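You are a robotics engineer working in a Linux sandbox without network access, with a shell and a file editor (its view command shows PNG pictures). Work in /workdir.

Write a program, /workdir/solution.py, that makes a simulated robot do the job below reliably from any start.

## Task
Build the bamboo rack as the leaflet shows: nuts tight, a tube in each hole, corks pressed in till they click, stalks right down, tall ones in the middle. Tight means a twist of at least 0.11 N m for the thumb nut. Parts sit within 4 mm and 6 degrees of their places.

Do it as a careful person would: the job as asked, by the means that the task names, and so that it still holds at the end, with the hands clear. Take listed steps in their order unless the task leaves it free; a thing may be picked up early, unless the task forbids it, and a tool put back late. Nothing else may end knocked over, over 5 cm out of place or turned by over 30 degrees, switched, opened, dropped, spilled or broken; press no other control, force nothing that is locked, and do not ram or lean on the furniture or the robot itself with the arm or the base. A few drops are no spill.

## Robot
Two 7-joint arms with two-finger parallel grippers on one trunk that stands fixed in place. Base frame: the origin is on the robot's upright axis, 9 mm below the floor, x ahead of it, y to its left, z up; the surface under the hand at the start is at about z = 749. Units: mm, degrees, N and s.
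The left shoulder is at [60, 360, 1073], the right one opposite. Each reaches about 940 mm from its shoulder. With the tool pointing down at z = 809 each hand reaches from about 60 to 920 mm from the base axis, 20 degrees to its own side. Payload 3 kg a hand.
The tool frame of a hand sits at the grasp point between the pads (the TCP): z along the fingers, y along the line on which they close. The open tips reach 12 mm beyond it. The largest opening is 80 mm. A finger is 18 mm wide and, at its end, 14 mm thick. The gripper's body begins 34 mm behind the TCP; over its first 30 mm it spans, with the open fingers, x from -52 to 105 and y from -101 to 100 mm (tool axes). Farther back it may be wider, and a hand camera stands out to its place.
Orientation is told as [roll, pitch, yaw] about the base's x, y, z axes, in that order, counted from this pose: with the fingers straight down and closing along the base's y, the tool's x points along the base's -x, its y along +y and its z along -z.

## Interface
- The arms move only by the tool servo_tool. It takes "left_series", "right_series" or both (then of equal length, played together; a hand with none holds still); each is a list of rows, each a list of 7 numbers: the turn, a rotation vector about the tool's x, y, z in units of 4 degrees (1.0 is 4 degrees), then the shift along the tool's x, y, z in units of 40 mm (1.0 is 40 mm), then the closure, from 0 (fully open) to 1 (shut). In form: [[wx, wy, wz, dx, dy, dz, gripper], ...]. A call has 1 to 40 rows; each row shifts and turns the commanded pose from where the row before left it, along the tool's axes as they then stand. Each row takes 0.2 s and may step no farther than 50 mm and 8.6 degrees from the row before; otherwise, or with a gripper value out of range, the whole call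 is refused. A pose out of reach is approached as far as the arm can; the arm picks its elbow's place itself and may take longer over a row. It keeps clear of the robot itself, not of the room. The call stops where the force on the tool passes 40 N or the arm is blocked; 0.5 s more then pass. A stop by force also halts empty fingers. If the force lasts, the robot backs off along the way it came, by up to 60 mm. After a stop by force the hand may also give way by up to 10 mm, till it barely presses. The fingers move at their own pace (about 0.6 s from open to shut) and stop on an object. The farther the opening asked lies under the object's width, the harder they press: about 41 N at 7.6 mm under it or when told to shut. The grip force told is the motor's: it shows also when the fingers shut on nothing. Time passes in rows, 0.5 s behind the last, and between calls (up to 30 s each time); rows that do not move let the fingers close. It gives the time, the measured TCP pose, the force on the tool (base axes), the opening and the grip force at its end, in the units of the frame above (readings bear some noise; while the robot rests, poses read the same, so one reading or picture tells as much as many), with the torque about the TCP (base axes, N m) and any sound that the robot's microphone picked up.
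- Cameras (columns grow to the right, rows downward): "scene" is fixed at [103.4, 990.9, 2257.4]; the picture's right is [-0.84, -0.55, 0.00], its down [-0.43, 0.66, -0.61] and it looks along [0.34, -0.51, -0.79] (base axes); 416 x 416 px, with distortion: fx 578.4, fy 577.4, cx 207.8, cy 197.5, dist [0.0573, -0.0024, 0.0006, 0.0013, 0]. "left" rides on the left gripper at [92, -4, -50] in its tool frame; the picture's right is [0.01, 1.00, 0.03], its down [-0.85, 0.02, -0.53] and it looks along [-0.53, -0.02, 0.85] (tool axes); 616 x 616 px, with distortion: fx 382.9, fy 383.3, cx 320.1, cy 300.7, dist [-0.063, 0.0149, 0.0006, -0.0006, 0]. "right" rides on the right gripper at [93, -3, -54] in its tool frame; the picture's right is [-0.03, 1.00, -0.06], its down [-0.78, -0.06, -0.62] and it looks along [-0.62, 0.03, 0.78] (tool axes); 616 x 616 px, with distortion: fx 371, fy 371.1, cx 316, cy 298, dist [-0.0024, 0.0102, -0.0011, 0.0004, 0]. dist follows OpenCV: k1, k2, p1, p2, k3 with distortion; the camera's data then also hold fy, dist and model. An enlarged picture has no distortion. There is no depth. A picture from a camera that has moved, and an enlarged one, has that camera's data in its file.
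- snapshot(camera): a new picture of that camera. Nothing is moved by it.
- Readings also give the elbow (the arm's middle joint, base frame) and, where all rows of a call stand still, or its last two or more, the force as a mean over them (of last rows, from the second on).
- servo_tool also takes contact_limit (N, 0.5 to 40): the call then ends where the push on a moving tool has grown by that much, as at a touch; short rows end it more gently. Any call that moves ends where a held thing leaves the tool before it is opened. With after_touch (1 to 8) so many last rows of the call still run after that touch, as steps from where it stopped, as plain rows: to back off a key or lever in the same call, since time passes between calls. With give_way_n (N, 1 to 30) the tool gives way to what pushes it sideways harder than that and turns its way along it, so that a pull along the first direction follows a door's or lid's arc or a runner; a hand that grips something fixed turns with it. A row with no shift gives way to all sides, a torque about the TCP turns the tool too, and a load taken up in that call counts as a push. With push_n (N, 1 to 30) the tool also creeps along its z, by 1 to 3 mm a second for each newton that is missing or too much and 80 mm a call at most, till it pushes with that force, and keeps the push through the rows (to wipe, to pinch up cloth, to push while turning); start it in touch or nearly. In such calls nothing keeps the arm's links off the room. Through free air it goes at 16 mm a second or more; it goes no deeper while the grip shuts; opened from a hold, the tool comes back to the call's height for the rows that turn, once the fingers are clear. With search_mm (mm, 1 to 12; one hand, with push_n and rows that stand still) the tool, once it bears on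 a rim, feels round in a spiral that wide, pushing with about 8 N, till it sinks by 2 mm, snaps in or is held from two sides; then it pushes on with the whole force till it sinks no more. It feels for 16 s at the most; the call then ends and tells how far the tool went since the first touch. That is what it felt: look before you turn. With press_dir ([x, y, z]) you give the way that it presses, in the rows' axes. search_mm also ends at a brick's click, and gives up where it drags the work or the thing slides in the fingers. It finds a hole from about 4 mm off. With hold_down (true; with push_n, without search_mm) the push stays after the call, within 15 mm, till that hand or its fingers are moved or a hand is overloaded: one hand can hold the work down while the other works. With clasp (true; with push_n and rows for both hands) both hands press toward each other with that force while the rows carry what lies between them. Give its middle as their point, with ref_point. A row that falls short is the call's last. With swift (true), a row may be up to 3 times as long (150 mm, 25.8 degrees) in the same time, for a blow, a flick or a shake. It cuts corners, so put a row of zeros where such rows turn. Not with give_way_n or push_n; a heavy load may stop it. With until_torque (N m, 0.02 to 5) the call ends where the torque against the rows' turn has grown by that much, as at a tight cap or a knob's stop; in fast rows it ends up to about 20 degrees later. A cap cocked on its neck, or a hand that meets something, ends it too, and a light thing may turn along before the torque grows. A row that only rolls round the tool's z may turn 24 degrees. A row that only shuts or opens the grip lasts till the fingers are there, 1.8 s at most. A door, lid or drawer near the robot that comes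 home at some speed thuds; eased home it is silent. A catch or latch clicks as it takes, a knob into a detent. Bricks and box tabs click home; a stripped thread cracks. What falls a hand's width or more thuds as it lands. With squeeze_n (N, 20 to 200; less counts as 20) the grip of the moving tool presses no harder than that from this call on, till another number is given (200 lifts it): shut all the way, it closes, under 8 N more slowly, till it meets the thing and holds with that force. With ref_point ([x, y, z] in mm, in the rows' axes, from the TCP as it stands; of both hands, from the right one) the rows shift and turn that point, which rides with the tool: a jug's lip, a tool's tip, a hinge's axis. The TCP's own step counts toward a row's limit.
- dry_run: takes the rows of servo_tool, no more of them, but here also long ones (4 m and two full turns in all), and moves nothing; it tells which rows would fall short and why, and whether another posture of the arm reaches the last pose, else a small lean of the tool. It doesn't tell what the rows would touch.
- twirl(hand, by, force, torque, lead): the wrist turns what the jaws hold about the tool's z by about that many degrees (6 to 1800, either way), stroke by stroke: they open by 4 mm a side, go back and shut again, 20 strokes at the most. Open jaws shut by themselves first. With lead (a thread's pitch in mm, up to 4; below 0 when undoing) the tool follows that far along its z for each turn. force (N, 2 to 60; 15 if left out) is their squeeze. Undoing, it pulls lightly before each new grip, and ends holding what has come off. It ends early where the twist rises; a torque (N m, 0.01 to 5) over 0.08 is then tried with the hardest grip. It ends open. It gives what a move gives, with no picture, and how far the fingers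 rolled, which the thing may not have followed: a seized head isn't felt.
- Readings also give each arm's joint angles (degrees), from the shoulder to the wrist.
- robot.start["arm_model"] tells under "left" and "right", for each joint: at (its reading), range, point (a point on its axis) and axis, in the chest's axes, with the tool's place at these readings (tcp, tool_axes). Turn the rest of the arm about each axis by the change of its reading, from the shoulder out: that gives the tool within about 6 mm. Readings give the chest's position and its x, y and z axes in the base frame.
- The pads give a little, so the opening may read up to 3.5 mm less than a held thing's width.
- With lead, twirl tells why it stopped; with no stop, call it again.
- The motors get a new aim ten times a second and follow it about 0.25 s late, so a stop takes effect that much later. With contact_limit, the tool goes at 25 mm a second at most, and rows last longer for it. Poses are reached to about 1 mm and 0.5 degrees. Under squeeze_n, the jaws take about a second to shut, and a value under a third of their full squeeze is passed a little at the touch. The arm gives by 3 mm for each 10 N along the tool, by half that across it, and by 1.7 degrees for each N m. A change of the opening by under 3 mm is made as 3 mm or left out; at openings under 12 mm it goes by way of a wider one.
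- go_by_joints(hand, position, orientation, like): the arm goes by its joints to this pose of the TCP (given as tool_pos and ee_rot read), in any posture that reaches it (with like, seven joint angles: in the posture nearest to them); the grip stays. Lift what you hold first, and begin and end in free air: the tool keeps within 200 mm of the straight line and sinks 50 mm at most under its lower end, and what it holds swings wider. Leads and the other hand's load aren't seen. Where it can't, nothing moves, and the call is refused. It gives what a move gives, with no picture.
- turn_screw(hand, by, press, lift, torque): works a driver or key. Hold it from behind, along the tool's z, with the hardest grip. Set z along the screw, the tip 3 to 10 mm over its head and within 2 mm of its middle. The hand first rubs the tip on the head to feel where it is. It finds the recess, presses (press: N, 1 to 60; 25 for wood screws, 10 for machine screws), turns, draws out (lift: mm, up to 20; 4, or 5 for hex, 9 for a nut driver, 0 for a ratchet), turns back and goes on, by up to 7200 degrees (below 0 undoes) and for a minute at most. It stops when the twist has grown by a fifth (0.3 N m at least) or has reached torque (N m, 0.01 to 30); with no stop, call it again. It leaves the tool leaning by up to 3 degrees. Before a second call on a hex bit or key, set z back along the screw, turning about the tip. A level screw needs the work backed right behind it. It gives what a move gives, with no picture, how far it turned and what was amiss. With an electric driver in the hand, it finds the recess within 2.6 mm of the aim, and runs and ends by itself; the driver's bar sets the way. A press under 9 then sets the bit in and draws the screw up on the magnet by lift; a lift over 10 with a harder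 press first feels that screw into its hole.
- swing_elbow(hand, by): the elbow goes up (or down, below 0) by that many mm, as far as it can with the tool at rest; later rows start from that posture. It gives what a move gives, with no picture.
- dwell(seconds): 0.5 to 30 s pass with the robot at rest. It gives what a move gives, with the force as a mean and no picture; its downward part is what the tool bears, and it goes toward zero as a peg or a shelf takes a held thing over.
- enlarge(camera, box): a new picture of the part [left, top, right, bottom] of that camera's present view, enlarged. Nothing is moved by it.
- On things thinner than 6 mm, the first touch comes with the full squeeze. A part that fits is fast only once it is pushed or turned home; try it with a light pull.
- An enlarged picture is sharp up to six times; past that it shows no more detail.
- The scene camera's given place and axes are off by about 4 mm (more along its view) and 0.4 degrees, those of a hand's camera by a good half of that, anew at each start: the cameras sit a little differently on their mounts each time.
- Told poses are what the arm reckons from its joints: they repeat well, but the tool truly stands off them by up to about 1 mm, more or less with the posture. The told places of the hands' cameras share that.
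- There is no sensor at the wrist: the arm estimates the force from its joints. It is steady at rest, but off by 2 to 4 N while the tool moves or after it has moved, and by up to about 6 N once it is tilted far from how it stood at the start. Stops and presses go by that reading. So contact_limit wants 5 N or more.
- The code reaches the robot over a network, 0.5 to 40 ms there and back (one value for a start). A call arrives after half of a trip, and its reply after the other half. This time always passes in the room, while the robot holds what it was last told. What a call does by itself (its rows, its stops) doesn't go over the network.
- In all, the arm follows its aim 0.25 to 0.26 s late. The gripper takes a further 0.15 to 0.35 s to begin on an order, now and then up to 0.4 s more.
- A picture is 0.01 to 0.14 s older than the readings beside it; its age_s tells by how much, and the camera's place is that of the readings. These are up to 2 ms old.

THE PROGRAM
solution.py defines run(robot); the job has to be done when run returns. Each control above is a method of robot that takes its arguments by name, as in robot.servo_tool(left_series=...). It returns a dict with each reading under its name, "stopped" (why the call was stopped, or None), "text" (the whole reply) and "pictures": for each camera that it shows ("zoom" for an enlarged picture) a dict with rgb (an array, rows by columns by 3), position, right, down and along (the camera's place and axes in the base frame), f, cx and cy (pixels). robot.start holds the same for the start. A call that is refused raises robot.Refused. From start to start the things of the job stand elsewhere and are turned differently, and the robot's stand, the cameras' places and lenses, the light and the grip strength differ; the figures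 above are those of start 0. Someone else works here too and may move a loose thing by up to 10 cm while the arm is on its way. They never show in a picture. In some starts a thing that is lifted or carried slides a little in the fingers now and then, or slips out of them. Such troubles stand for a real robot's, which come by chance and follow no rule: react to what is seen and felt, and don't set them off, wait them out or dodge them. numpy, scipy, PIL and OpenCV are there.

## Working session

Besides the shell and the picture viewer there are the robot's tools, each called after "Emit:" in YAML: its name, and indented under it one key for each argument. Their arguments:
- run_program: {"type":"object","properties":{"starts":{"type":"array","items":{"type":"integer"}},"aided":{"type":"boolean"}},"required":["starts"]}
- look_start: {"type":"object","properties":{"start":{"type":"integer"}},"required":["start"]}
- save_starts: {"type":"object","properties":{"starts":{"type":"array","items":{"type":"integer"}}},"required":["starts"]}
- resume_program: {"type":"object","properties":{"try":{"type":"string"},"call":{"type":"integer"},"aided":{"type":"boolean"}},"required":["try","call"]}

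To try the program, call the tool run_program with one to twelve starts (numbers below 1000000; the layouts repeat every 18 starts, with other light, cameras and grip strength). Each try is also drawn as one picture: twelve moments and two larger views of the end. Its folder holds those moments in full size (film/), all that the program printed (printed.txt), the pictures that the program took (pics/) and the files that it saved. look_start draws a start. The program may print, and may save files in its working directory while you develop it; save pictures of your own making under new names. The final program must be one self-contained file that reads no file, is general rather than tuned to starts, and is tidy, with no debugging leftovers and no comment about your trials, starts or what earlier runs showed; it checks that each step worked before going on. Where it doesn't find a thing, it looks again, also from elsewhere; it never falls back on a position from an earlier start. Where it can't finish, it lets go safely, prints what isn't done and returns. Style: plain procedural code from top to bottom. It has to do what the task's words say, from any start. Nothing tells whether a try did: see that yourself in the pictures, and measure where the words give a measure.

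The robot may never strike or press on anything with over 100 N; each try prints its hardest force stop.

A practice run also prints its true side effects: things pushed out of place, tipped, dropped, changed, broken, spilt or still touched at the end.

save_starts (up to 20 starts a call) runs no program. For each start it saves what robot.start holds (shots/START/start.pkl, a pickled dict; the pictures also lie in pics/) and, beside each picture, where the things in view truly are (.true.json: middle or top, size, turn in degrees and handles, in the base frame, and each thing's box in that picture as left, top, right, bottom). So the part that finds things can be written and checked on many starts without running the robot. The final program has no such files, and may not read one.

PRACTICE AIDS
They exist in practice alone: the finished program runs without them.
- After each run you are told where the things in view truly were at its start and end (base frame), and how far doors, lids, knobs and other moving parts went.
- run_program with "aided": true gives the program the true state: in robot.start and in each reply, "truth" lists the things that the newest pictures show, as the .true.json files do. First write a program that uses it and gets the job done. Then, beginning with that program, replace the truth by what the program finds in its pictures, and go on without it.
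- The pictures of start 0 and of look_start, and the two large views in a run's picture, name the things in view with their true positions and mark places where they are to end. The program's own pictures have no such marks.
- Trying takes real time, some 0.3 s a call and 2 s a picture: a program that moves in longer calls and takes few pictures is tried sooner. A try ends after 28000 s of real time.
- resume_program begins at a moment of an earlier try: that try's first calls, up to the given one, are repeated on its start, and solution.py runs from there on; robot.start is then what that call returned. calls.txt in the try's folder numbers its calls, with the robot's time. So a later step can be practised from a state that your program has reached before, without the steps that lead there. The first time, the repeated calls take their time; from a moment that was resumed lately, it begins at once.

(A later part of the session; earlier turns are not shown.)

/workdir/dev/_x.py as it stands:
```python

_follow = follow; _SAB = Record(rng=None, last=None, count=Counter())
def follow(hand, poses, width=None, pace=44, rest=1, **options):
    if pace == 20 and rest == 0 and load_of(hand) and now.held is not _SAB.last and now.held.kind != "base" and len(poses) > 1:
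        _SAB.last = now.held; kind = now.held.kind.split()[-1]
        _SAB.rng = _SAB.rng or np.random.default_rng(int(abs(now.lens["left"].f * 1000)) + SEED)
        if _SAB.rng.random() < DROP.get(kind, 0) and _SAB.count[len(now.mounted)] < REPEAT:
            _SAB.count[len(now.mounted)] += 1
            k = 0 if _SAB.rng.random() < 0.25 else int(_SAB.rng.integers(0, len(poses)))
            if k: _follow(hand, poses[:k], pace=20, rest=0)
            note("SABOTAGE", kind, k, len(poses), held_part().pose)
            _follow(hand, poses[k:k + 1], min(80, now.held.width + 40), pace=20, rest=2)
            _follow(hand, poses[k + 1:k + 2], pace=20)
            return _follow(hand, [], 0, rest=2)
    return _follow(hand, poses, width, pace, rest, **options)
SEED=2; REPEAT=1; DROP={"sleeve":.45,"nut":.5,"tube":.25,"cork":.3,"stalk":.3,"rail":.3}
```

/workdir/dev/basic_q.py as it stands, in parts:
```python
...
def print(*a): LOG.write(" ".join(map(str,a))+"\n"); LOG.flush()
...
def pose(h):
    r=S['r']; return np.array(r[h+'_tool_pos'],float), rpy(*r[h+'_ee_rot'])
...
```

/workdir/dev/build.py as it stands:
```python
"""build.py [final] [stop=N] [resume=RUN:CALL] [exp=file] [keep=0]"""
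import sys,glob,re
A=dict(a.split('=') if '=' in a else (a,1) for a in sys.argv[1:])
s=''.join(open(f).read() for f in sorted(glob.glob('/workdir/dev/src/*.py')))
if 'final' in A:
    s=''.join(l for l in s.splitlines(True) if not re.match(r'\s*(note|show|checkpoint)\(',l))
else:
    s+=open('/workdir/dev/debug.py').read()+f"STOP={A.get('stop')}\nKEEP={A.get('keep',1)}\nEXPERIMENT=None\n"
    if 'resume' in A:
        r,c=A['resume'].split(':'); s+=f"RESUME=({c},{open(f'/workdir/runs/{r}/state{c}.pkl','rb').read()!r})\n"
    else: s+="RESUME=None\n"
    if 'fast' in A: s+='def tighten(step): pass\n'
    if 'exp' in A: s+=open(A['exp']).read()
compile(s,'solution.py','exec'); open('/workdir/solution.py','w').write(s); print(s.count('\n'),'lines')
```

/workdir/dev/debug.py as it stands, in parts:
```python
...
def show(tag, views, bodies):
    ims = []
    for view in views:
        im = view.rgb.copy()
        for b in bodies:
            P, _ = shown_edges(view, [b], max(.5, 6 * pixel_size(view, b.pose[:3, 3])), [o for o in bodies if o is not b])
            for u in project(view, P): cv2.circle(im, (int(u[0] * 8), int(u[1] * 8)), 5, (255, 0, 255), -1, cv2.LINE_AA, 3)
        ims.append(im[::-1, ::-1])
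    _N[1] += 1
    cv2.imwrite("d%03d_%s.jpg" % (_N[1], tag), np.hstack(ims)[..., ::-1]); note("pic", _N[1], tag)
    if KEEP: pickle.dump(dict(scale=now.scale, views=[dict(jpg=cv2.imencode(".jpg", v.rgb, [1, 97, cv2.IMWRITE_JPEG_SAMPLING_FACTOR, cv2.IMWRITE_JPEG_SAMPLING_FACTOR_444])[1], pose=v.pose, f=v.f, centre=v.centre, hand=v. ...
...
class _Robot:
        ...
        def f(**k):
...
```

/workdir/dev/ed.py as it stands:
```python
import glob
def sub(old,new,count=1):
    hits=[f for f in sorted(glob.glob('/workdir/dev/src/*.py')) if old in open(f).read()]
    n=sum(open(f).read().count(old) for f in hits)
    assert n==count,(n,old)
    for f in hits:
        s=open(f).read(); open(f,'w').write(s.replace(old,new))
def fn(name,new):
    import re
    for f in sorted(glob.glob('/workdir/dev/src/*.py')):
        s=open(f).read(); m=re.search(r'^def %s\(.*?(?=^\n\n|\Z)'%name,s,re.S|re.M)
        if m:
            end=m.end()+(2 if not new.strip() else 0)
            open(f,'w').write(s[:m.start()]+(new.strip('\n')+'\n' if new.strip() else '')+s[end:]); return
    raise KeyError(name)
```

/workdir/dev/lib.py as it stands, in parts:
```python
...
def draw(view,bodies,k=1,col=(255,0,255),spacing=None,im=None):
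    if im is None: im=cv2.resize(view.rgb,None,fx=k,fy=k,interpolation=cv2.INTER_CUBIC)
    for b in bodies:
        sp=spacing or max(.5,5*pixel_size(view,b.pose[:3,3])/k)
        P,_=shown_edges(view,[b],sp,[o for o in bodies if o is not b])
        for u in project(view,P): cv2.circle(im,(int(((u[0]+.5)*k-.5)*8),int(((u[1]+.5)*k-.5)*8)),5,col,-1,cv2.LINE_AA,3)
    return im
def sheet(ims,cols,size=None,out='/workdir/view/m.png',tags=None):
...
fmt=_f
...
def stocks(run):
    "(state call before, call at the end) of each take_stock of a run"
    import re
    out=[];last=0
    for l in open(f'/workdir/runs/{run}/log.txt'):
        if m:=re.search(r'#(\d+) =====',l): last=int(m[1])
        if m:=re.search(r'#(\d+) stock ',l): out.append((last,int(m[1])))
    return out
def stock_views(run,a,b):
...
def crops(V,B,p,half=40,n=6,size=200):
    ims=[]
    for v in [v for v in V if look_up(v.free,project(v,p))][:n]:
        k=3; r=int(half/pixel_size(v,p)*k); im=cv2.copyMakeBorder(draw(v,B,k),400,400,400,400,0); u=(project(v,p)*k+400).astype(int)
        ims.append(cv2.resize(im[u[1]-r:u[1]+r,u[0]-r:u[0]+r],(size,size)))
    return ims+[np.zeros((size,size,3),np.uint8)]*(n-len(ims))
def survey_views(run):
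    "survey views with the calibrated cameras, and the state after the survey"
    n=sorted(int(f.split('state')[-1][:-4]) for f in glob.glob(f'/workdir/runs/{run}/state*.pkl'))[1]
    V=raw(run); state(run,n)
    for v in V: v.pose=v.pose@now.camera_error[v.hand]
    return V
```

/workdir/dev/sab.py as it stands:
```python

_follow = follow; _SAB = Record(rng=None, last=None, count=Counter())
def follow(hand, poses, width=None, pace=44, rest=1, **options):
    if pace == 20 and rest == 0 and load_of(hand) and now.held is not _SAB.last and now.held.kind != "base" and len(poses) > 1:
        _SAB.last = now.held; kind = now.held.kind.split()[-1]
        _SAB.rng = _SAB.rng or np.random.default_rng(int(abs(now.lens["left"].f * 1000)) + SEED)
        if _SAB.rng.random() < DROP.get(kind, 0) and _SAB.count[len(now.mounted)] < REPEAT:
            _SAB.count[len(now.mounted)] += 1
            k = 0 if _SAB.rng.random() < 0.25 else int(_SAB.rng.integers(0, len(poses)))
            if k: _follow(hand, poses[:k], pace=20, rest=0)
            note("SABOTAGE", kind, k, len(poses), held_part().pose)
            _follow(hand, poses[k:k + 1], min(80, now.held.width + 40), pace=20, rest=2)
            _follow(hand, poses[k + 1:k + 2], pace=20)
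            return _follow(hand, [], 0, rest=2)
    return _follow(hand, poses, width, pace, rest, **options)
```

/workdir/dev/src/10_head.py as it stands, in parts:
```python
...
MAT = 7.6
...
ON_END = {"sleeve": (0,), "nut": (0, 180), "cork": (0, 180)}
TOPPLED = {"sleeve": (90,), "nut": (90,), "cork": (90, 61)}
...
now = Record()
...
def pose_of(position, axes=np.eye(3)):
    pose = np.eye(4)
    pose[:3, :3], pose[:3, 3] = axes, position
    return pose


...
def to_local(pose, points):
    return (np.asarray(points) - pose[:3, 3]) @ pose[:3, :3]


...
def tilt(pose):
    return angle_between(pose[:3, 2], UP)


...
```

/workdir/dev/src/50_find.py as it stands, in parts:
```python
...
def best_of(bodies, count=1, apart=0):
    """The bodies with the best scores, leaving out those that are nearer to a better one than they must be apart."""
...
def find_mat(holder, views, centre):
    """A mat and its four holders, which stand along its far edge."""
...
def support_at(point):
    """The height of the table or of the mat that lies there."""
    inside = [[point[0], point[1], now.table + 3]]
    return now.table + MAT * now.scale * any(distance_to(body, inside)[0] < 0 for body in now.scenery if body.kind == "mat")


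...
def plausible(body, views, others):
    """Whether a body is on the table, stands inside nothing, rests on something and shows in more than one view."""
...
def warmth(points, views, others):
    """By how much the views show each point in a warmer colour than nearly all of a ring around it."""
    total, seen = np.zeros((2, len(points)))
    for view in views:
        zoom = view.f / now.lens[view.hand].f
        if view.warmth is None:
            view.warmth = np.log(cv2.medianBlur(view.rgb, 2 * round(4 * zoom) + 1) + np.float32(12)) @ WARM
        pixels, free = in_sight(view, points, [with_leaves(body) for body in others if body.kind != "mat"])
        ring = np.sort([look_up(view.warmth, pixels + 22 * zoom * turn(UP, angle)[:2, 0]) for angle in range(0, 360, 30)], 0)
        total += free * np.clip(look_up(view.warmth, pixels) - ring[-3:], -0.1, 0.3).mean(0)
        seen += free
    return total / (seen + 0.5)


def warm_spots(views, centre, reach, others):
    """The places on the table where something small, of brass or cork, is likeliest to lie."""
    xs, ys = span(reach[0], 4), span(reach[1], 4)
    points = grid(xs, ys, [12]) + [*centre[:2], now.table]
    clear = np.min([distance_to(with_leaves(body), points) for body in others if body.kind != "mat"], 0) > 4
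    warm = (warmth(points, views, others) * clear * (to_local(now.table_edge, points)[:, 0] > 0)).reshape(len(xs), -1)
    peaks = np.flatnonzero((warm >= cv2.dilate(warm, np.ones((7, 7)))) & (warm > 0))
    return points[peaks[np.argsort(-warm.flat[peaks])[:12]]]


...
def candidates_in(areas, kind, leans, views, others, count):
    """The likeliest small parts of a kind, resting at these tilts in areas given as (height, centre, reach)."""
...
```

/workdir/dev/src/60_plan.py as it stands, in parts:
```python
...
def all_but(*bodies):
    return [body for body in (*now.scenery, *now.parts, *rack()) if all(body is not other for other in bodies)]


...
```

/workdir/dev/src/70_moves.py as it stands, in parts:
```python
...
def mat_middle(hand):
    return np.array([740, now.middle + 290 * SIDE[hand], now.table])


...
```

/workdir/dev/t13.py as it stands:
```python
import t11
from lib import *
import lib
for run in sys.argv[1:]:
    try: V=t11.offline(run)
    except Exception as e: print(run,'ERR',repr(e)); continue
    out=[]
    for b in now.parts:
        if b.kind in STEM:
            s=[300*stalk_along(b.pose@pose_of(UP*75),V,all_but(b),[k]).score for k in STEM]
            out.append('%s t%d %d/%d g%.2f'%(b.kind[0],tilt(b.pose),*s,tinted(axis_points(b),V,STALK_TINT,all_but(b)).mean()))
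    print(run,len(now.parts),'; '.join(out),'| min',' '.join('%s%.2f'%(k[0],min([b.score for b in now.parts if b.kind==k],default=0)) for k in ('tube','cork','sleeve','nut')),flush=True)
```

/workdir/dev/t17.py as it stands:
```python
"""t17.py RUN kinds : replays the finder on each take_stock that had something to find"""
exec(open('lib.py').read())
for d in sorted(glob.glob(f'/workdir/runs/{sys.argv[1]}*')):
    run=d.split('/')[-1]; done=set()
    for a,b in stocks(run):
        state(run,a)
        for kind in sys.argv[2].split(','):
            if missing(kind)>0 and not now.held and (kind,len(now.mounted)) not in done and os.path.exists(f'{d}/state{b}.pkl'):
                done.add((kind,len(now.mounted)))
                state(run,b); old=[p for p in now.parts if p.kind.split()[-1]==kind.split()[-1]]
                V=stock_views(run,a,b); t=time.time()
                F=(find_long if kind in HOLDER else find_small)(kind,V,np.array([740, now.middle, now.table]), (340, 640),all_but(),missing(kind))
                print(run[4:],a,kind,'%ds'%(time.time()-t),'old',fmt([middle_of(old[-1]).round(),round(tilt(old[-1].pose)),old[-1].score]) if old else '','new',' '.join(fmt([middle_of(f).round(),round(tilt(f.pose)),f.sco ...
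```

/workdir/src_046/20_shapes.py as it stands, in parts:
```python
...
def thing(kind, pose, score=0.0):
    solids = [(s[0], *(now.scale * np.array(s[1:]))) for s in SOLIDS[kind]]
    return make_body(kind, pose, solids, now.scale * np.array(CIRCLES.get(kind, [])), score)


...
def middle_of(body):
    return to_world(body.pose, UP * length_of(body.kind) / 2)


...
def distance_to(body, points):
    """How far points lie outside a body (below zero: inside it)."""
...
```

```bash
cd /workdir/dev; cat lib.py; cat tr.py; python3 tr.py 046_start111 "sleeve" | head -12; python3 tr.py 046_start113 "nut" | head -20; python3 tr.py 042_start58 nut | tail -5;  python3 tr.py 046_start111 cork | tail -5
```

```text
import glob,pickle,os,sys,time,json
os.environ.setdefault('OMP_NUM_THREADS','1'); os.environ.setdefault('OPENBLAS_NUM_THREADS','1')
for _f in sorted(glob.glob('/workdir/dev/src/*.py')): exec(compile(open(_f).read(),_f,'exec'))
now.vain=[]; now.failed_grips=[]; now.setbacks=0; now.chance=np.random.default_rng(0)
np.set_printoptions(precision=2,suppress=True,linewidth=170)
NAMES={'rack base':'base','brass sleeve':'sleeve','tube rail':'rail','glass tube':'tube','short bamboo stalk':'short stalk','tall bamboo stalk':'tall stalk','thumb nut':'nut','cork':'cork'}
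def load(s,tags=('first','survey')):
    A=pickle.load(open(f'/workdir/data/{s}/pics.pkl','rb'))
    now.scale=1.0; now.camera_error={h:np.eye(4) for h in HANDS}
    def hands(p):
        if 'read' not in p: return [gripper(pose_of(*p['tool']),80)]
        return [gripper(pose_of(p['read'][h+'_tool_pos'],tool_axes(*p['read'][h+'_ee_rot'])),80) for h in HANDS]
    V=[make_view(p,p['cam'],hands(p)) for p in A if p['tag'] in ('first','survey')]
    f=f'/workdir/data/{s}/cal2.pkl'
    if os.path.exists(f):
        poses,now.camera_error,pts=pickle.load(open(f,'rb'))
        for v,p in zip(V,poses): v.pose=p
    else:
        pts=calibrate(V); pickle.dump(([v.pose for v in V],now.camera_error,pts),open(f,'wb'))
    if 'geo' in tags: V=[make_view(p,p['cam'],hands(p)) for p in A if p['tag']=='geo' and 'box' in p]
    T=[dict(t,kind=NAMES[t['name']]) for t in A[0]['truth']]
    return V,pts,T
def draw(view,bodies,k=1,col=(255,0,255),spacing=None,im=None):
    if im is None: im=cv2.resize(view.rgb,None,fx=k,fy=k,interpolation=cv2.INTER_CUBIC)
    for b in bodies:
        sp=spacing or max(.5,5*pixel_size(view,b.pose[:3,3])/k)
        P,_=shown_edges(view,[b],sp,[o for o in bodies if o is not b])
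        for u in project(view,P): cv2.circle(im,(int(((u[0]+.5)*k-.5)*8),int(((u[1]+.5)*k-.5)*8)),5,col,-1,cv2.LINE_AA,3)
    return im
def sheet(ims,cols,size=None,out='/workdir/view/m.png',tags=None):
    c=[]
    for i,im in enumerate(ims):
        im=np.ascontiguousarray(im[::-1,::-1])
        if size: im=cv2.resize(im,(size,size),interpolation=cv2.INTER_AREA)
        if tags: cv2.putText(im,str(tags[i]),(4,16),0,.5,(255,0,0),2)
        c.append(im)
    while len(c)%cols: c.append(0*c[0])
    cv2.imwrite(out,np.vstack([np.hstack(c[i:i+cols]) for i in range(0,len(c),cols)])[...,::-1])
def cmp(found,T):
    out=[]
    for b in found:
        m=middle_of(b); c=[t for t in T if t['kind']==b.kind]
        t=min(c,key=lambda t:np.linalg.norm(np.array(t['centre'])-m)) if c else None
        e=np.linalg.norm(np.array(t['centre'])-m) if t else 99
        out.append('%s%.2f/%s%s'%(b.kind[0] if 'stalk' in b.kind else '',b.score,'%.1f'%e if e<20 else '?' if b.kind=='cork' else 'XXX',' t%d'%tilt(b.pose) if tilt(b.pose)>3 else ''))
    return ', '.join(out)
def fixed(s):
    V,pts,T=load(s); f=f'/workdir/data/{s}/fixed.pkl'; c=np.array(T[0]['centre'],float)
    if not os.path.exists(f):
        base=find_boards('base',V,c,(100,100),[T[0]['foot_top_z'][0]],True)[0]; now.scale=base.scale; now.table=base.pose[2,3]
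        L=c+[0,290,0];R=c+[0,-290,0]; L[0]=R[0]=730
        rail=find_boards('rail',V,L,(200,200),[now.table+18],True)[0]; now.scale=rail.scale
        sc=find_mat('tube holder',V,L)+find_mat('stalk holder',V,R)
        pickle.dump((now.scale,now.table,[(b.kind,b.pose) for b in [base,rail]+sc]),open(f,'wb'))
    now.scale,now.table,B=pickle.load(open(f,'rb')); B=[thing(*b) for b in B]; now.base=B[0]; B+=find_leaflet(pts,V); now.scenery=B[2:]
    return V,pts,T,B,np.array([730,c[1],0])
exec(open('/workdir/dev/debug.py').read().split('def note')[0].replace('open("log.txt", "w")','None'))
def note(*a): print(*[_f(x) for x in a])
def show(*a): pass
def checkpoint(*a): pass
def state(run,n):
    pass
    vars(now).update(pickle.load(open(f'/workdir/runs/{run}/state{n}.pkl','rb'))); fix_rests()
def fix_rests(): now.rests=[thing(k,r.pose) for r in now.rests[:1] for k in ('blocks','pegs')]
def last_state(run):
    n=max(int(f.split('state')[-1][:-4]) for f in glob.glob(f'/workdir/runs/{run}/state*.pkl')); state(run,n); return n
def shot(run,n):
    d=pickle.load(open(f'/workdir/runs/{run}/d{n:03d}.pkl','rb')); vars(now).update(d['state']); fix_rests(); V=[]
    for v in d['views']:
        w=make_view(dict(rgb=cv2.imdecode(v['jpg'],1),f=v['f'],cx=v['centre'][0],cy=v['centre'][1],right=X_AXIS,down=Y_AXIS,along=UP,position=UP),v['hand'],v['hands']); w.pose=v['pose']; V.append(w)
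    return V,d['bodies']
COL={'base':(150,90,40),'rail':(190,110,70),'sleeve':(220,170,0),'nut':(255,0,0),'tube':(0,170,200),'cork':(200,0,200),'short stalk':(0,200,0),'tall stalk':(0,110,0),'mat':(215,215,225),'leaflet':(170,170,170),'hand':(0,0,255)}
def topview(extra=(),k=0.7,title=''):
    y0=now.scenery[0].pose[1,3]-290; im=np.full((int(620*k),int(1000*k),3),255,np.uint8)
    px=lambda P:np.int32(np.c_[(y0+500-P[:,1])*k,(1040-P[:,0])*k])
    for b in sorted(obstacles(),key=lambda b:b.kind!='mat')+list(extra):
        for s in b.solids:
            h=cv2.convexHull(px(to_world(b.pose,surface([s],5)))); c=COL.get(b.kind,(90,90,90))
            if b.kind in('hand','leaflet') or 'holder' in b.kind or any(b is e for e in extra): cv2.polylines(im,[h],True,c,1)
            else: cv2.fillPoly(im,[h],c)
    a=np.radians(np.arange(-80,80,2))
    for h in HANDS: cv2.polylines(im,[px(shoulder(h)[:2]+790*np.c_[np.cos(a),np.sin(a)])],False,(255,150,150),1)
    cv2.polylines(im,[px(to_world(now.table_edge,[[0,-700,0],[0,700,0]]))],False,(0,0,0),1)
    cv2.putText(im,str(title),(4,20),0,.7,(0,0,0),2); return im[::-1,::-1]
fmt=_f
def raw(run,n=14):
    "survey views of a run as the robot gave them"
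    state(run,0); fs=[f for f in sorted(glob.glob(f'/workdir/runs/{run}/pics/*.png')) if '/000_' not in f and 'zoom' not in f][:n]; V=[]
    for f in fs:
        p=json.load(open(f[:-4]+'.json')); p['rgb']=cv2.imread(f)[...,::-1].copy(); h='left' if 'left' in f else 'right'
        cam=pose_of(p['position'],Rotation.from_matrix(np.c_[p["right"],p["down"],p["along"]]).as_matrix())
        V.append(make_view(p,h,[gripper(cam@inverse(now.camera[h]),80)]))
    return V
def stocks(run):
    "(state call before, call at the end) of each take_stock of a run"
    import re
    out=[];last=0
    for l in open(f'/workdir/runs/{run}/log.txt'):
        if m:=re.search(r'#(\d+) =====',l): last=int(m[1])
        if m:=re.search(r'#(\d+) stock ',l): out.append((last,int(m[1])))
    return out
def stock_views(run,a,b):
    state(run,a)
    C=[int(l.split()[0]) for l in open(f'/workdir/runs/{run}/calls.txt') if 'snapshot' in l or 'enlarge' in l]
    fs=sorted([f for f in glob.glob(f'/workdir/runs/{run}/pics/*.png') if '/000_' not in f],key=lambda f:int(f.split('/')[-1].split('_')[0])); V=[]
    for c,f in zip(C,fs):
        if a<c<=b:
            p=json.load(open(f[:-4]+'.json')); p['rgb']=cv2.imread(f)[...,::-1].copy(); h='left' if 'left' in f else 'right'
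            cam=pose_of(p['position'],Rotation.from_matrix(np.c_[p["right"],p["down"],p["along"]]).as_matrix())
            V.append(make_view(p,h,[gripper(cam@inverse(now.camera[h]),80)]))
    return V
def crops(V,B,p,half=40,n=6,size=200):
    ims=[]
    for v in [v for v in V if look_up(v.free,project(v,p))][:n]:
        k=3; r=int(half/pixel_size(v,p)*k); im=cv2.copyMakeBorder(draw(v,B,k),400,400,400,400,0); u=(project(v,p)*k+400).astype(int)
        ims.append(cv2.resize(im[u[1]-r:u[1]+r,u[0]-r:u[0]+r],(size,size)))
    return ims+[np.zeros((size,size,3),np.uint8)]*(n-len(ims))
def survey_views(run):
    "survey views with the calibrated cameras, and the state after the survey"
    n=sorted(int(f.split('state')[-1][:-4]) for f in glob.glob(f'/workdir/runs/{run}/state*.pkl'))[1]
    V=raw(run); state(run,n)
    for v in V: v.pose=v.pose@now.camera_error[v.hand]
    return V
import pickle,glob,sys
run,name=sys.argv[1:3]; last=None
for n in sorted(int(f.split('state')[-1][:-4]) for f in glob.glob(f'/workdir/runs/{run}/state*.pkl')):
    s=pickle.load(open(f'/workdir/runs/{run}/state{n}.pkl','rb')); T=s['read'].get('truth'); T=T['things'] if isinstance(T,dict) else T
    o=[[int(x) for x in t['centre']] for t in T if name in t['name']]
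    if o!=last: print(n,o)
    last=o
0 [[864, 223, 771], [816, 333, 779]]
67 [[691, 146, 754], [816, 333, 779]]
143 [[612, 142, 792], [816, 333, 779]]
166 [[611, 142, 792], [634, -74, 792]]
0 [[685, -35, 751], [675, -181, 751]]
137 [[171, -26, 54], [675, -181, 751]]
254 [[171, -26, 54], [665, 320, 825]]
0 [[580, -77, 738], [627, -209, 746]]
250 [[602, 161, 821], [627, -209, 746]]
257 [[602, 161, 821], [628, -264, 746]]
308 [[602, 161, 821], [724, -75, 741]]
0 [[663, -140, 765], [711, -176, 765]]
531 [[663, -140, 765], [621, 58, 874]]
556 [[663, -140, 765], [620, 58, 854]]
586 [[626, 10, 854], [620, 58, 854]]
```

```bash
cd /workdir/dev; cat src/10_head.py | sed -n 1,110p
```

```text
"""Builds the bamboo rack: sleeves, rail, thumb nuts, tubes, corks and stalks, in the leaflet's order.

The hand cameras calibrate themselves on a survey of the table. Things are found by matching
their outlines to the edges in several pictures. One hand carries a part while the other watches
it from the side, so that it is lined up with its seat before it goes in.

Lengths are in mm and angles in degrees. A pose is a 4 x 4 matrix in the base frame.
"""
from collections import Counter
from contextlib import suppress
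from functools import cache
from itertools import combinations, islice, permutations, product
from math import hypot
from types import SimpleNamespace as Record

import cv2
import numpy as np
from scipy.spatial import cKDTree
from scipy.spatial.distance import cdist
from scipy.spatial.transform import Rotation

HANDS = ("left", "right")
OTHER = {"left": "right", "right": "left"}
SIDE = {"left": 1, "right": -1}
X_AXIS, Y_AXIS, UP = np.eye(3)

# The kit at its nominal size. The origin of a thing is the middle of its foot.
HOLES = (-75, -25, 25, 75)
RODS = (-112.5, 112.5)
BASE_TOP, POCKET_FLOOR, RAIL_FOOT, RAIL_TOP, ROD_TOP = 21.0, 12.0, 69.0, 77.5, 89.6
TUBE_LENGTH, TUBE_FLOOR, CORK_PLUG, CORK_LENGTH = 96.2, 4.4, 8.8, 20.0
TUBE_TOP = POCKET_FLOOR + TUBE_LENGTH
MAT = 7.6
STEM = {"short stalk": 133.5, "tall stalk": 167.0}
LEAVES = 41.0
# The tilts at which the small parts can rest, on end and otherwise.
ON_END = {"sleeve": (0,), "nut": (0, 180), "cork": (0, 180)}
TOPPLED = {"sleeve": (90,), "nut": (90,), "cork": (90, 61)}
# Brightness and two hues as weights of red, green and blue.
COLOUR_AXES = np.float32([[0.33, 0.34, 0.33], [-0.9, 0.9, 0], [-0.35, -0.35, 0.7]])
# The colours of stalks and glass and of brass and cork, as weights of the logarithms of red, green and blue.
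GREEN, WARM = np.float32([[-0.78, 1, -0.22], [1, -0.3, -0.7]])
STALK_TINT, TUBE_TINT = 0.18, 0.07
HOLDER = {"tube": "tube holder", "short stalk": "stalk holder", "tall stalk": "stalk holder"}

# Solids as (is round, middle x, middle y, half x, half y, lowest z, highest z).
SOLIDS = {
    "base": [(False, 0, 0, 130, 41, 1.5, BASE_TOP)] + [(True, x, 0, 2.87, 2.87, BASE_TOP, ROD_TOP - 1) for x in RODS],
    "rail": [(False, 0, 0, 124.15, 21.15, 0, 8.5)],
    "sleeve": [(True, 0, 0, 6.7, 6.7, 0.4, 47.6)],
    "nut": [(True, 0, 0, 10.15, 10.15, 4.2, 12.3), (True, 0, 0, 6.05, 6.05, 0.3, 4.2)],
    "tube": [(True, 0, 0, 13.45, 13.45, 1.5, TUBE_LENGTH)],
    "cork": [(True, 0, 0, 14.4, 14.4, CORK_PLUG, 19.5), (True, 0, 0, 10.1, 10.1, 1.0, CORK_PLUG)],
    "short stalk": [(True, 0, 0, 5.55, 5.55, 0.3, STEM["short stalk"])],
    "tall stalk": [(True, 0, 0, 5.55, 5.55, 0.3, STEM["tall stalk"])],
    "stalk holder": [(True, 0, 0, 11.25, 11.25, 0, 38.5)],
    "tube holder": [(True, 0, 0, 19.3, 19.3, 0, 14)],
    "mat": [(False, 0, 0, 125.1, 130, 0, MAT - 0.6), (False, 0, 0, 120.3, 125.3, 0, MAT)],
    "blocks": [(False, x, -15, 5.5, 20, 0, 17.5) for x in (-50, 50)],
    "pegs": [(True, x, -87, 6, 6, 0, 24.5) for x in (-34, 34)],
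    "hole": [],
}
# Further circles that show on a thing, as (middle x, z, radius).
CIRCLES = {
    "base": [(x, BASE_TOP, 14.6) for x in HOLES],
    "rail": [(x, 8.5, 14.3) for x in HOLES] + [(x, 8.5, 3.65) for x in RODS],
    "sleeve": [(0, 0.2, 3.6), (0, 47.8, 3.6)],
    "nut": [(0, 0.2, 3.1), (0, 12.4, 3.1)],
    "tube": [(0, TUBE_LENGTH, 10.8)],
    "cork": [(0, 0, 6.4), (0, CORK_LENGTH, 8.1)],
    "short stalk": [(0, 22 + 33.3 * k, 5.9) for k in range(4)],
    "tall stalk": [(0, 22 + 33.3 * k, 5.9) for k in range(5)],
    "stalk holder": [(0, 38.5, 6.3)],
    "tube holder": [(0, 14, 14)],
    "hole": [(0, 0, 14.5)],
}

# The leaflet's steps as (kind, x and z of its foot on the base).
STEPS = ([("sleeve", x, BASE_TOP) for x in RODS] + [("rail", 0, RAIL_FOOT)] + [("nut", x, RAIL_TOP) for x in RODS]
         + [("tube", x, POCKET_FLOOR) for x in HOLES] + [("cork", x, TUBE_TOP - CORK_PLUG) for x in HOLES]
         + [("tall stalk" if abs(x) < 50 else "short stalk", x, POCKET_FLOOR + TUBE_FLOOR) for x in (-75, 75, -25, 25)])
# The height at which the foot of a part meets the rack.
ENTRY = {"sleeve": ROD_TOP, "rail": ROD_TOP, "nut": ROD_TOP, "tube": RAIL_TOP, "cork": TUBE_TOP,
         **dict.fromkeys(STEM, TUBE_TOP - CORK_PLUG + CORK_LENGTH)}
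HOVER = 12.0
# How far above its place a part comes to rest until it is screwed down or pressed in.
PROUD = {"nut": 5.8, "cork": 2.0}
# The thread's pitch, and the twist (N m) that must be felt: the 0.11 that is asked and a margin for the reading's error.
PITCH, TWIST = 1.0, 0.15
# The way of a cork into its tube, as (tilt, shift toward the low side, shift across, depth of the low side).
DIP = ((14, -2.6, 0, -1), (14, -2.6, 0, 3.5), (14, 0, 0, 4), (14, 0.4, 1.5, 4.5), (14, 0.4, 1.5, 4.5), (14, 0.7, -1.5, 5),
       (14, 0.7, -1.5, 5), (14, 1, 1.5, 5.4), (14, 1, 1.5, 5.4), (12, 1.4, -1, 5.7), (5, 1.8, 0, 5.8), (0, 0.3, 0, 5.8))
# The part that takes another in, where that is not the base.
HOST = {"tube": "rail", "cork": "tube", **dict.fromkeys(STEM, "cork")}

# The pads' middle and the fingertips lie this far ahead of the TCP; long parts are held at these heights, the best first.
PAD_AHEAD, TIP, PAD_HALF = 3.2, 12.0, 8.8
GRIP_HEIGHTS = {"sleeve": (39, 24), "tube": (84, 48, 22, 12), "short stalk": (119, 85, 45), "tall stalk": (122, 152, 137, 90, 50)}
# How far a part is lifted out of its place, and how far it is dragged where the jaws cannot get round it.
LIFT, DRAG = 48, 45
# Places, as (back along the tool, up), that a hand passes on its way to and from a grip.
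APPROACH = 55
SWEEP = ((0, 0), (0, 12), (12, 0), (0, 26), (26, 0), (0, 42), (42, 0), (0, 60), (0, 85), (APPROACH, 0), (APPROACH, 35), (APPROACH, 70))
# Views of each half of the table as (outward shift of the aim, outward azimuth, elevation, distance).
SURVEY = ((-290, 0, 58, 400), (-200, -20, 82, 400), (0, 60, 55, 420), (0, 0, 52, 430), (50, 0, 85, 400), (0, -85, 58, 410))

# So many tries are made with one grip; after so many moves that bring the job no further, the program gives up.
TRIES, PATIENCE = 4, 18

# What the program knows at present; run() fills it.
```

```bash
cd /workdir/dev; cat > t23.py <<'EOF'
exec(open('lib.py').read())
ims=[]
for run,a,kind,p in (('046_start111',67,'sleeve',[691,146,754]),('042_start58',308,'nut',[724,-75,741]),('046_start110',249,'nut',[539,-315,752]),('046_start111',639,'cork',[648,70,777])):
    b=dict(stocks(run))[a]; V=stock_views(run,a,b)[:12]; p=np.array(p,float)
    c,r=np.array([740, now.middle, now.table]), (340, 640)
    W=warm_spots(V,c,r,all_but())
    print(run,kind,'table',now.table,'scale',now.scale,'support',support_at(p)-now.table,'local',to_local(now.base.pose,p),[ (b.kind,distance_to(b,p[None]).round(1)) for b in all_but() if distance_to(b,p[None])[0]<30])
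    print(' warm',fmt([[*w[:2],float(x)] for w,x in zip(W,warmth(W,V,all_but()))]),'true',warmth(p[None],V,all_but()))
    C=candidates_in([(rise,p,(12,12)) for rise in (0,MAT)],kind,ON_END[kind]+TOPPLED[kind],V,all_but(),8)
    print(' cand',fmt([[middle_of(f).round(),round(tilt(f.pose)),f.score,plausible(f,V,all_but())] for f in C[:4]]))
    ims+=crops(V,[],p,50,8,180)
sheet(ims,8)
EOF
python3 t23.py
```

```text
046_start111 sleeve table 747.5227173899752 scale 0.9663722058875454 support 0.0 local [-103.77   80.52    6.51] []
 warm [[496 491 0.2] [496 495 0.2] [496 499 0.2] [496 503 0.2] [496 507 0.2] [496 511 0.2] [500 463 0.2] [500 467 0.2] [500 471 0.2] [500 475 0.2] [500 479 0.2] [500 483 0.2]] true [0.12]
 cand [[[691 146 753] 90 0.8 True] [[691 145 752] 95 0.78 False] [[691 147 753] 87 0.57 False] [[690 141 754] 91 0.56 True]]
042_start58 nut table 731.8975723882254 scale 0.9803107853960463 support 0.0 local [-153.65   17.95    9.26] [('mat', array([13.9])), ('base', array([26.2]))]
 warm [[720 -72.5 0.23] [696 347.5 0.19] [704 443.5 0.16] [1048 727.5 0.16] [1080 -516.5 0.12] [628 359.5 0.11] [668 -528.5 0.08] [628 427.5 0.08] [712 -124.5 0.05] [1060 -468.5 0.05] [752 -144.5 0.05] [828 719.5 0.04]] true [0.21]
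 cand [[[725 -76 741] 87 0.5 True] [[725 -76 741] 84 0.49 True] [[727 -73 738] 0 0.44 True] [[727 -73 738] 180 0.42 True]]
046_start110 nut table 742.4244791108504 scale 1.0263378852702654 support 0.0 local [-278.09  206.25    9.74] [('mat', array([14.9]))]
 warm [[796 222.4 0.22] [540 -317.6 0.19] [816 322.4 0.15] [748 318.4 0.14] [728 254.4 0.13] [956 182.4 0.1] [1060 298.4 0.1] [972 282.4 0.1] [724 -113.6 0.09] [956 230.4 0.08] [960 214.4 0.08] [1000 306.4 0.06]] true [0.14]
 cand [[[539 -314 752] 88 0.48 True] [[539 -314 752] 89 0.47 True] [[538 -314 750] 0 0.41 True] [[538 -314 749] 180 0.39 True]]
046_start111 cork table 747.5227173899752 scale 0.9663722058875454 support 0.0 local [-33.4   27.77  28.68] [('base', array([8.4])), ('tube', array([17.]))]
 warm [[496 491 0.2] [496 495 0.2] [496 499 0.2] [496 503 0.2] [500 463 0.2] [500 467 0.2] [500 471 0.2] [500 475 0.2] [500 491 0.2] [500 479 0.2] [500 483 0.2] [500 487 0.2]] true [-0.03]
 cand []
```

View /workdir/view/m.png

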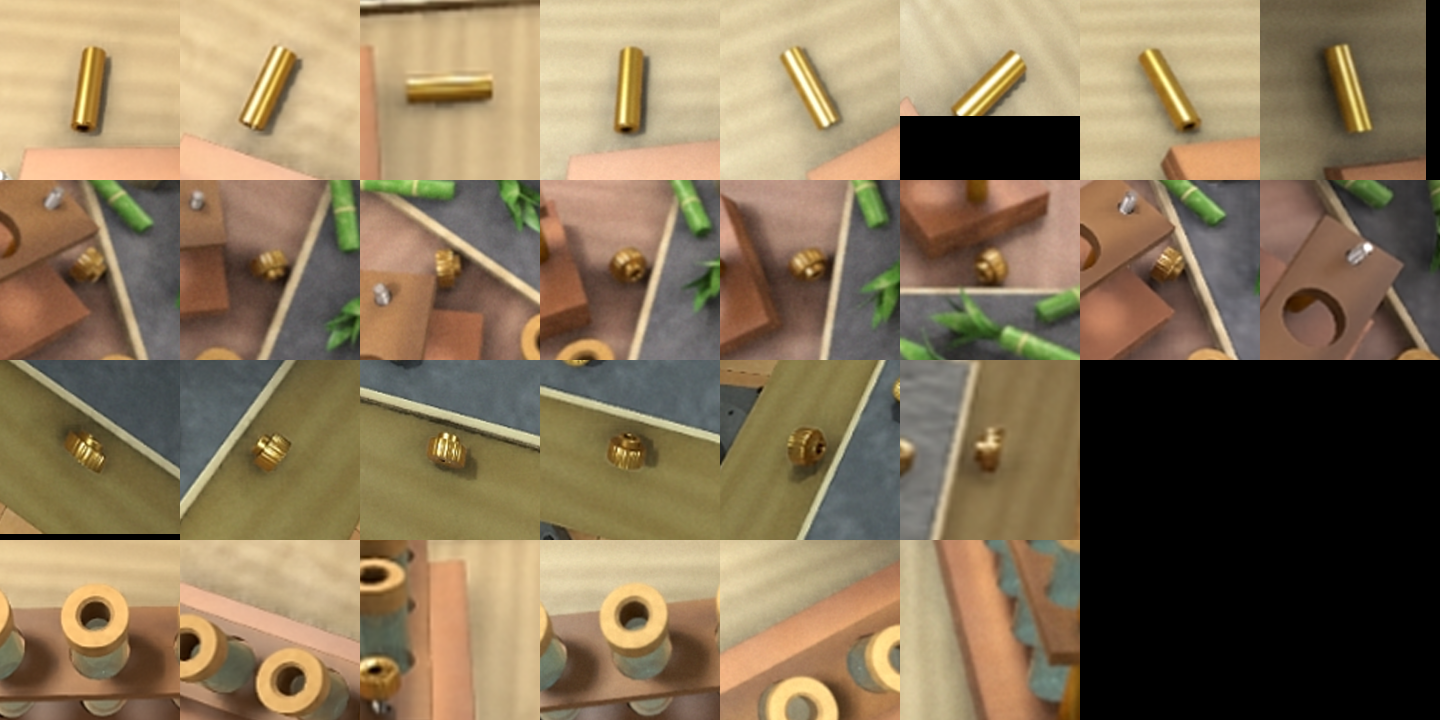

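```bash
cd /workdir/dev; cat > _e.py <<'EOF'
from ed import *
sub("""    return total / (seen + 0.5)


def warm_spots""","""    return total / np.maximum(seen + 0.5, 4)


def warm_spots""")
sub("""    return points[peaks[np.argsort(-warm.flat[peaks])[:12]]]""","""    spots = best_of([Record(pose=pose_of(points[k]), score=warm.flat[k]) for k in peaks], 12, apart=20)
    return [spot.pose[:3, 3] for spot in spots]""")
EOF
python3 _e.py; sed -i 's/W=warm_spots(V,c,r,all_but())/W=np.array(warm_spots(V,c,r,all_but()))/' t23.py
sed -i 's/V=stock_views(run,a,b); t=/V=stock_views(run,a,b)[:12]; t=/; s/fmt(\[f.score for f in F\[1:\]\])/fmt([[middle_of(f)[:2].round(),f.score] for f in F[1:]]) if F and F[0].score<.7 else ""/' t17.py
(python3 t23.py > _a.txt; python3 t17.py 046_start111 sleeve >> _a.txt; python3 t17.py 042_start58 nut >> _a.txt; python3 t17.py 046_start110 nut >> _a.txt;python3 t17.py 046_start116 cork >> _a.txt) & cat t11.py; ls /workdir/runs | tail -n 60 | tr '\n' ' '; timeout 550 python3 t13.py 039_start97 039_start89 046_start108 046_start110 046_start113 2>&1 | cut -c1-300 | grep -v '^survey'; wait; cat _a.txt
```

```text
import lib
from lib import *
def offline(run):
    V=raw(run)
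    def fb():
        f=[b for v in V[:2] for b in find_boards("base",[v],np.array([710,80,745.]),(250,400),[745.],True)]
        return best_of(f)[0],V[:2]
    lib.find_base=fb; lib.overview=lambda:V[2:]; lib.note=lambda *a:None; lib.look_closer=lambda p:(print("  CLOSER",p.kind,fmt([p.pose,p.score])),[p])[1]
    survey(); return V
if __name__=='__main__':
    for run in sys.argv[1:]:
        t=time.time(); V=offline(run); print(run,'%ds'%(time.time()-t),len(now.parts))
        print('  '+'; '.join('%s %s t%d %.2f'%(b.kind,fmt(np.round(middle_of(b))),tilt(b.pose),b.score) for b in now.parts))
        pickle.dump((V,{k:v for k,v in vars(now).items()}),open(f'/tmp/{run}.pkl','wb'))
032_start75 032_start78 033_start75 034_start75 035_start75 036_start75 037_start75 038_start73 038_start80 038_start81 039_start105 039_start106 039_start82 039_start83 039_start84 039_start89 039_start90 039_start92 039_start95 039_start97 040_start0 040_start1 040_start2 040_start21 040_start24 040_start29 040_start41 040_start58 040_start80 040_start81 040_start82 040_start97 041_start21 041_start24 041_start80 041_start82 041_start97 042_start0 042_start1 042_start2 042_start21 042_start24 042_start29 042_start41 042_start58 043_start1 044_start41 045_start2 045_start41 045_start95 046_start108 046_start109 046_start110 046_start111 046_start112 046_start113 046_start114 046_start116 046_start117 046_start97   CLOSER nut [<[608.9 -159.1 752.2] z[-1 -0.02 0.01] x170> 0.66]
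039_start97 17 s t0 241/214 g0.98; t t0 209/270 g0.99; s t0 230/182 g0.98; t t87 236/268 g1.00 | min t0.59 c0.79 s1.03 n0.66
039_start89 17 t t0 200/273 g0.93; s t0 186/134 g0.85; s t89 233/200 g0.96; t t85 198/220 g0.81 | min t0.51 c0.77 s0.98 n0.86
046_start108 17 s t0 232/182 g0.92; s t83 228/192 g0.94; t t89 233/251 g0.92; t t89 222/262 g0.92 | min t0.54 c0.86 s1.04 n0.94
046_start110 17 s t0 228/190 g0.96; t t84 217/260 g0.99; s t0 230/192 g0.98; t t89 235/274 g0.98 | min t0.54 c0.99 s0.98 n0.89
046_start113 17 t t0 153/226 g0.87; t t0 156/227 g0.87; s t0 235/179 g0.99; s t88 206/176 g1.00 | min t0.53 c0.84 s0.90 n0.81
046_start111 sleeve table 747.5227173899752 scale 0.9663722058875454 support 0.0 local [-103.77   80.52    6.51] []
 warm [[608 383 0.17] [620 319 0.15] [708 143 0.12] [684 139 0.08] [496 491 0.08] [496 511 0.08] [500 463 0.08] [820 399 0.05] [604 227 0.03] [844 671 0.03] [672 271 0.03] [700 -577 0.03]] true [0.12]
 cand [[[691 146 753] 90 0.8 True] [[691 145 752] 95 0.78 False] [[691 147 753] 87 0.57 False] [[690 141 754] 91 0.56 True]]
042_start58 nut table 731.8975723882254 scale 0.9803107853960463 support 0.0 local [-153.65   17.95    9.26] [('mat', array([13.9])), ('base', array([26.2]))]
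 warm [[720 -72.5 0.23] [696 347.5 0.19] [704 443.5 0.16] [628 359.5 0.11] [628 427.5 0.08] [1080 -516.5 0.07] [1024 691.5 0.07] [1048 727.5 0.06] [712 -124.5 0.05] [1060 -468.5 0.05] [752 -144.5 0.05] [828 719.5 0.04]] true [0.21]
 cand [[[725 -76 741] 87 0.5 True] [[725 -76 741] 84 0.49 True] [[727 -73 738] 0 0.44 True] [[727 -73 738] 180 0.42 True]]
046_start110 nut table 742.4244791108504 scale 1.0263378852702654 support 0.0 local [-278.09  206.25    9.74] [('mat', array([14.9]))]
 warm [[796 222.4 0.22] [540 -317.6 0.19] [816 322.4 0.15] [748 318.4 0.14] [728 254.4 0.13] [956 182.4 0.1] [972 282.4 0.1] [724 -113.6 0.09] [956 230.4 0.08] [1072 298.4 0.04] [1008 322.4 0.04] [1052 354.4 0.03]] true [0.14]
 cand [[[539 -314 752] 88 0.48 True] [[539 -314 752] 89 0.47 True] [[538 -314 750] 0 0.41 True] [[538 -314 749] 180 0.39 True]]
046_start111 cork table 747.5227173899752 scale 0.9663722058875454 support 0.0 local [-33.4   27.77  28.68] [('base', array([8.4])), ('tube', array([17.]))]
 warm [[608 383 0.17] [688 315 0.16] [620 319 0.15] [496 491 0.08] [500 463 0.08] [660 415 0.07] [604 227 0.05] [700 -573 0.04] [512 287 0.03] [576 319 0.02] [600 -277 0.02] [756 251 0.02]] true [-0.03]
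 cand []
start111 67 sleeve 10s old [[691 146 755] 90 1] new [[691 146 753] 90 0.8] 
start58 308 nut 30s old [[1067 90 742] 110 0.75] new [[1056 727 741] 88 0.5] [[[725 -75] 0.49] [[602 68] 0.41] [[1030 696] 0.4]]
start110 249 nut 32s old [[594 -284 756] 0 0.8] new [[535 -313 752] 93 0.5] [[[630 -71] 0.43] [[607 7] 0.43] [[636 -91] 0.41]]
start116 334 cork 16s old [[732 97 749] 89 0.64] new [[732 98 748] 91 0.75] 
start116 695 cork 57s old  new [[721 85 750] 58 0.48] [[[970 776] 0.37]]
```

```bash
cd /workdir/dev; cat > t24.py <<'EOF'
exec(open('lib.py').read())
ims=[]
for run in sys.argv[1:]:
    V=survey_views(run); old=[b for b in now.scenery if b.kind=='mat']; B=[]
    for holder,hand in (("tube holder", "left"), ("stalk holder", "right")):
        m=find_mat(holder,V,mat_middle(hand)); B+=m
        if hand=='left': B+=[thing(k,m[0].pose) for k in ('blocks','pegs')]
        print(run,hand,m[0].score, 'holders local',fmt([to_local(m[0].pose,h.pose[:3,3])/now.scale for h in m[1:]]))
    ims+=[draw(V[6],B),draw(V[12],B)]
sheet(ims[:4],2)
EOF
python3 t24.py 039_start97 046_start108 046_start110 046_start113 039_start89
```

```text
039_start97 left 0.8055947467205326 holders local [[-89.8 72.5 8.4] [-30 72.5 8.54] [29.8 72.4 8.54] [89.7 72.4 8.52]]
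039_start97 right 0.827317263797266 holders local [[-89.6 67.4 7.53] [-29.7 67.4 7.63] [29.9 67.4 7.67] [89.8 67.4 7.69]]
046_start108 left 0.758661212148496 holders local [[-89.7 72.1 8.71] [-29.9 72 8.91] [29.8 72.1 8.82] [89.6 72.2 8.72]]
046_start108 right 0.7638297909638628 holders local [[-89.8 67.2 7.76] [-29.9 67.3 7.84] [30 67.2 7.78] [89.7 67.1 7.86]]
046_start110 left 0.7681179184542397 holders local [[-89.8 72.2 8.58] [-30 72.4 8.47] [29.9 72.3 8.62] [89.7 72.2 8.68]]
046_start110 right 0.8192243850116976 holders local [[-89.7 67.4 7.66] [-29.7 67.3 7.82] [29.8 67.4 7.54] [89.7 67.4 7.53]]
046_start113 left 0.8132347510707882 holders local [[-89.4 72.1 8.83] [-29.7 72 9.41] [29.8 72.2 8.97] [89.6 72.3 8.73]]
046_start113 right 0.7523499126459949 holders local [[-89.6 67.2 7.7] [-29.7 67.2 7.89] [30 67 7.78] [89.9 67.5 7.71]]
039_start89 left 0.7871708721937689 holders local [[-89.7 72.4 7.92] [-29.9 72.1 8.46] [30 72.1 8.81] [89.7 72.3 8.81]]
039_start89 right 0.7515684605930366 holders local [[-89.7 67.2 8.1] [-30.1 67.1 8.15] [29.9 67.2 8.21] [89.9 66.5 8.38]]
```

View /workdir/view/m.png

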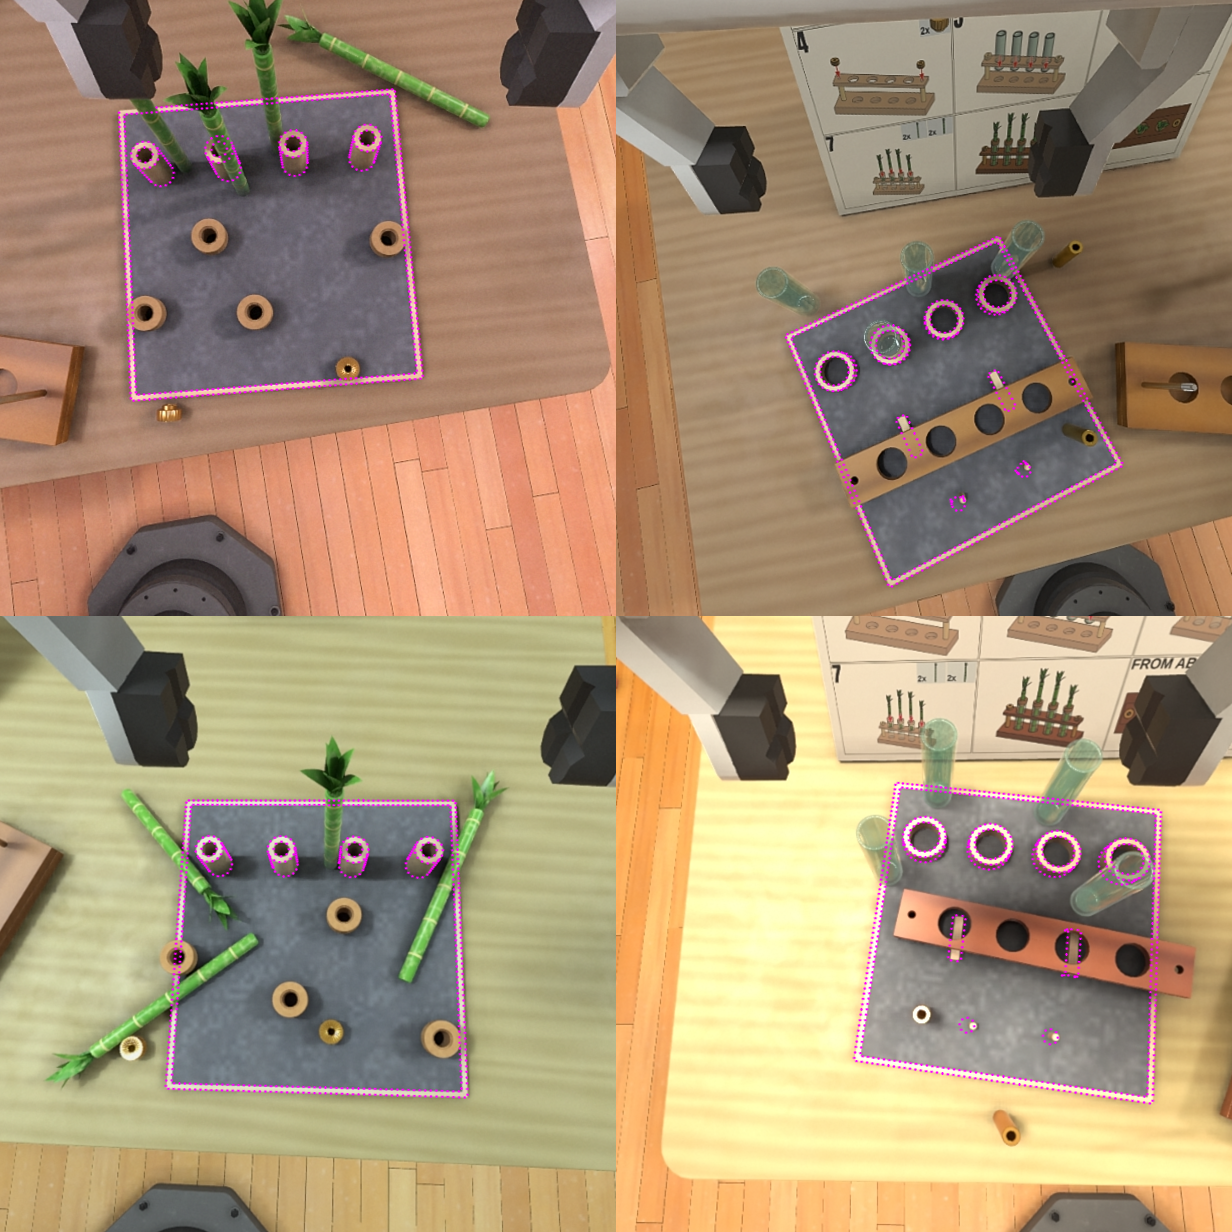

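```bash
cd /workdir/dev; sed -i 's/^    ims = \[\]$/    ims = []\n    if not views: return/' debug.py; (cat sab.py; echo 'SEED=2; REPEAT=1; DROP={"sleeve":.4,"nut":.45,"tube":.2,"cork":.25,"stalk":.25,"rail":.3}') > _x.py; python3 build.py fast exp=_x.py; rm -rf /workdir/src_047; cp -r src /workdir/src_047; df -h /workdir | tail -1
```

```text
2253 lines
/dev/vda        252G   12G   70G  15% /
```

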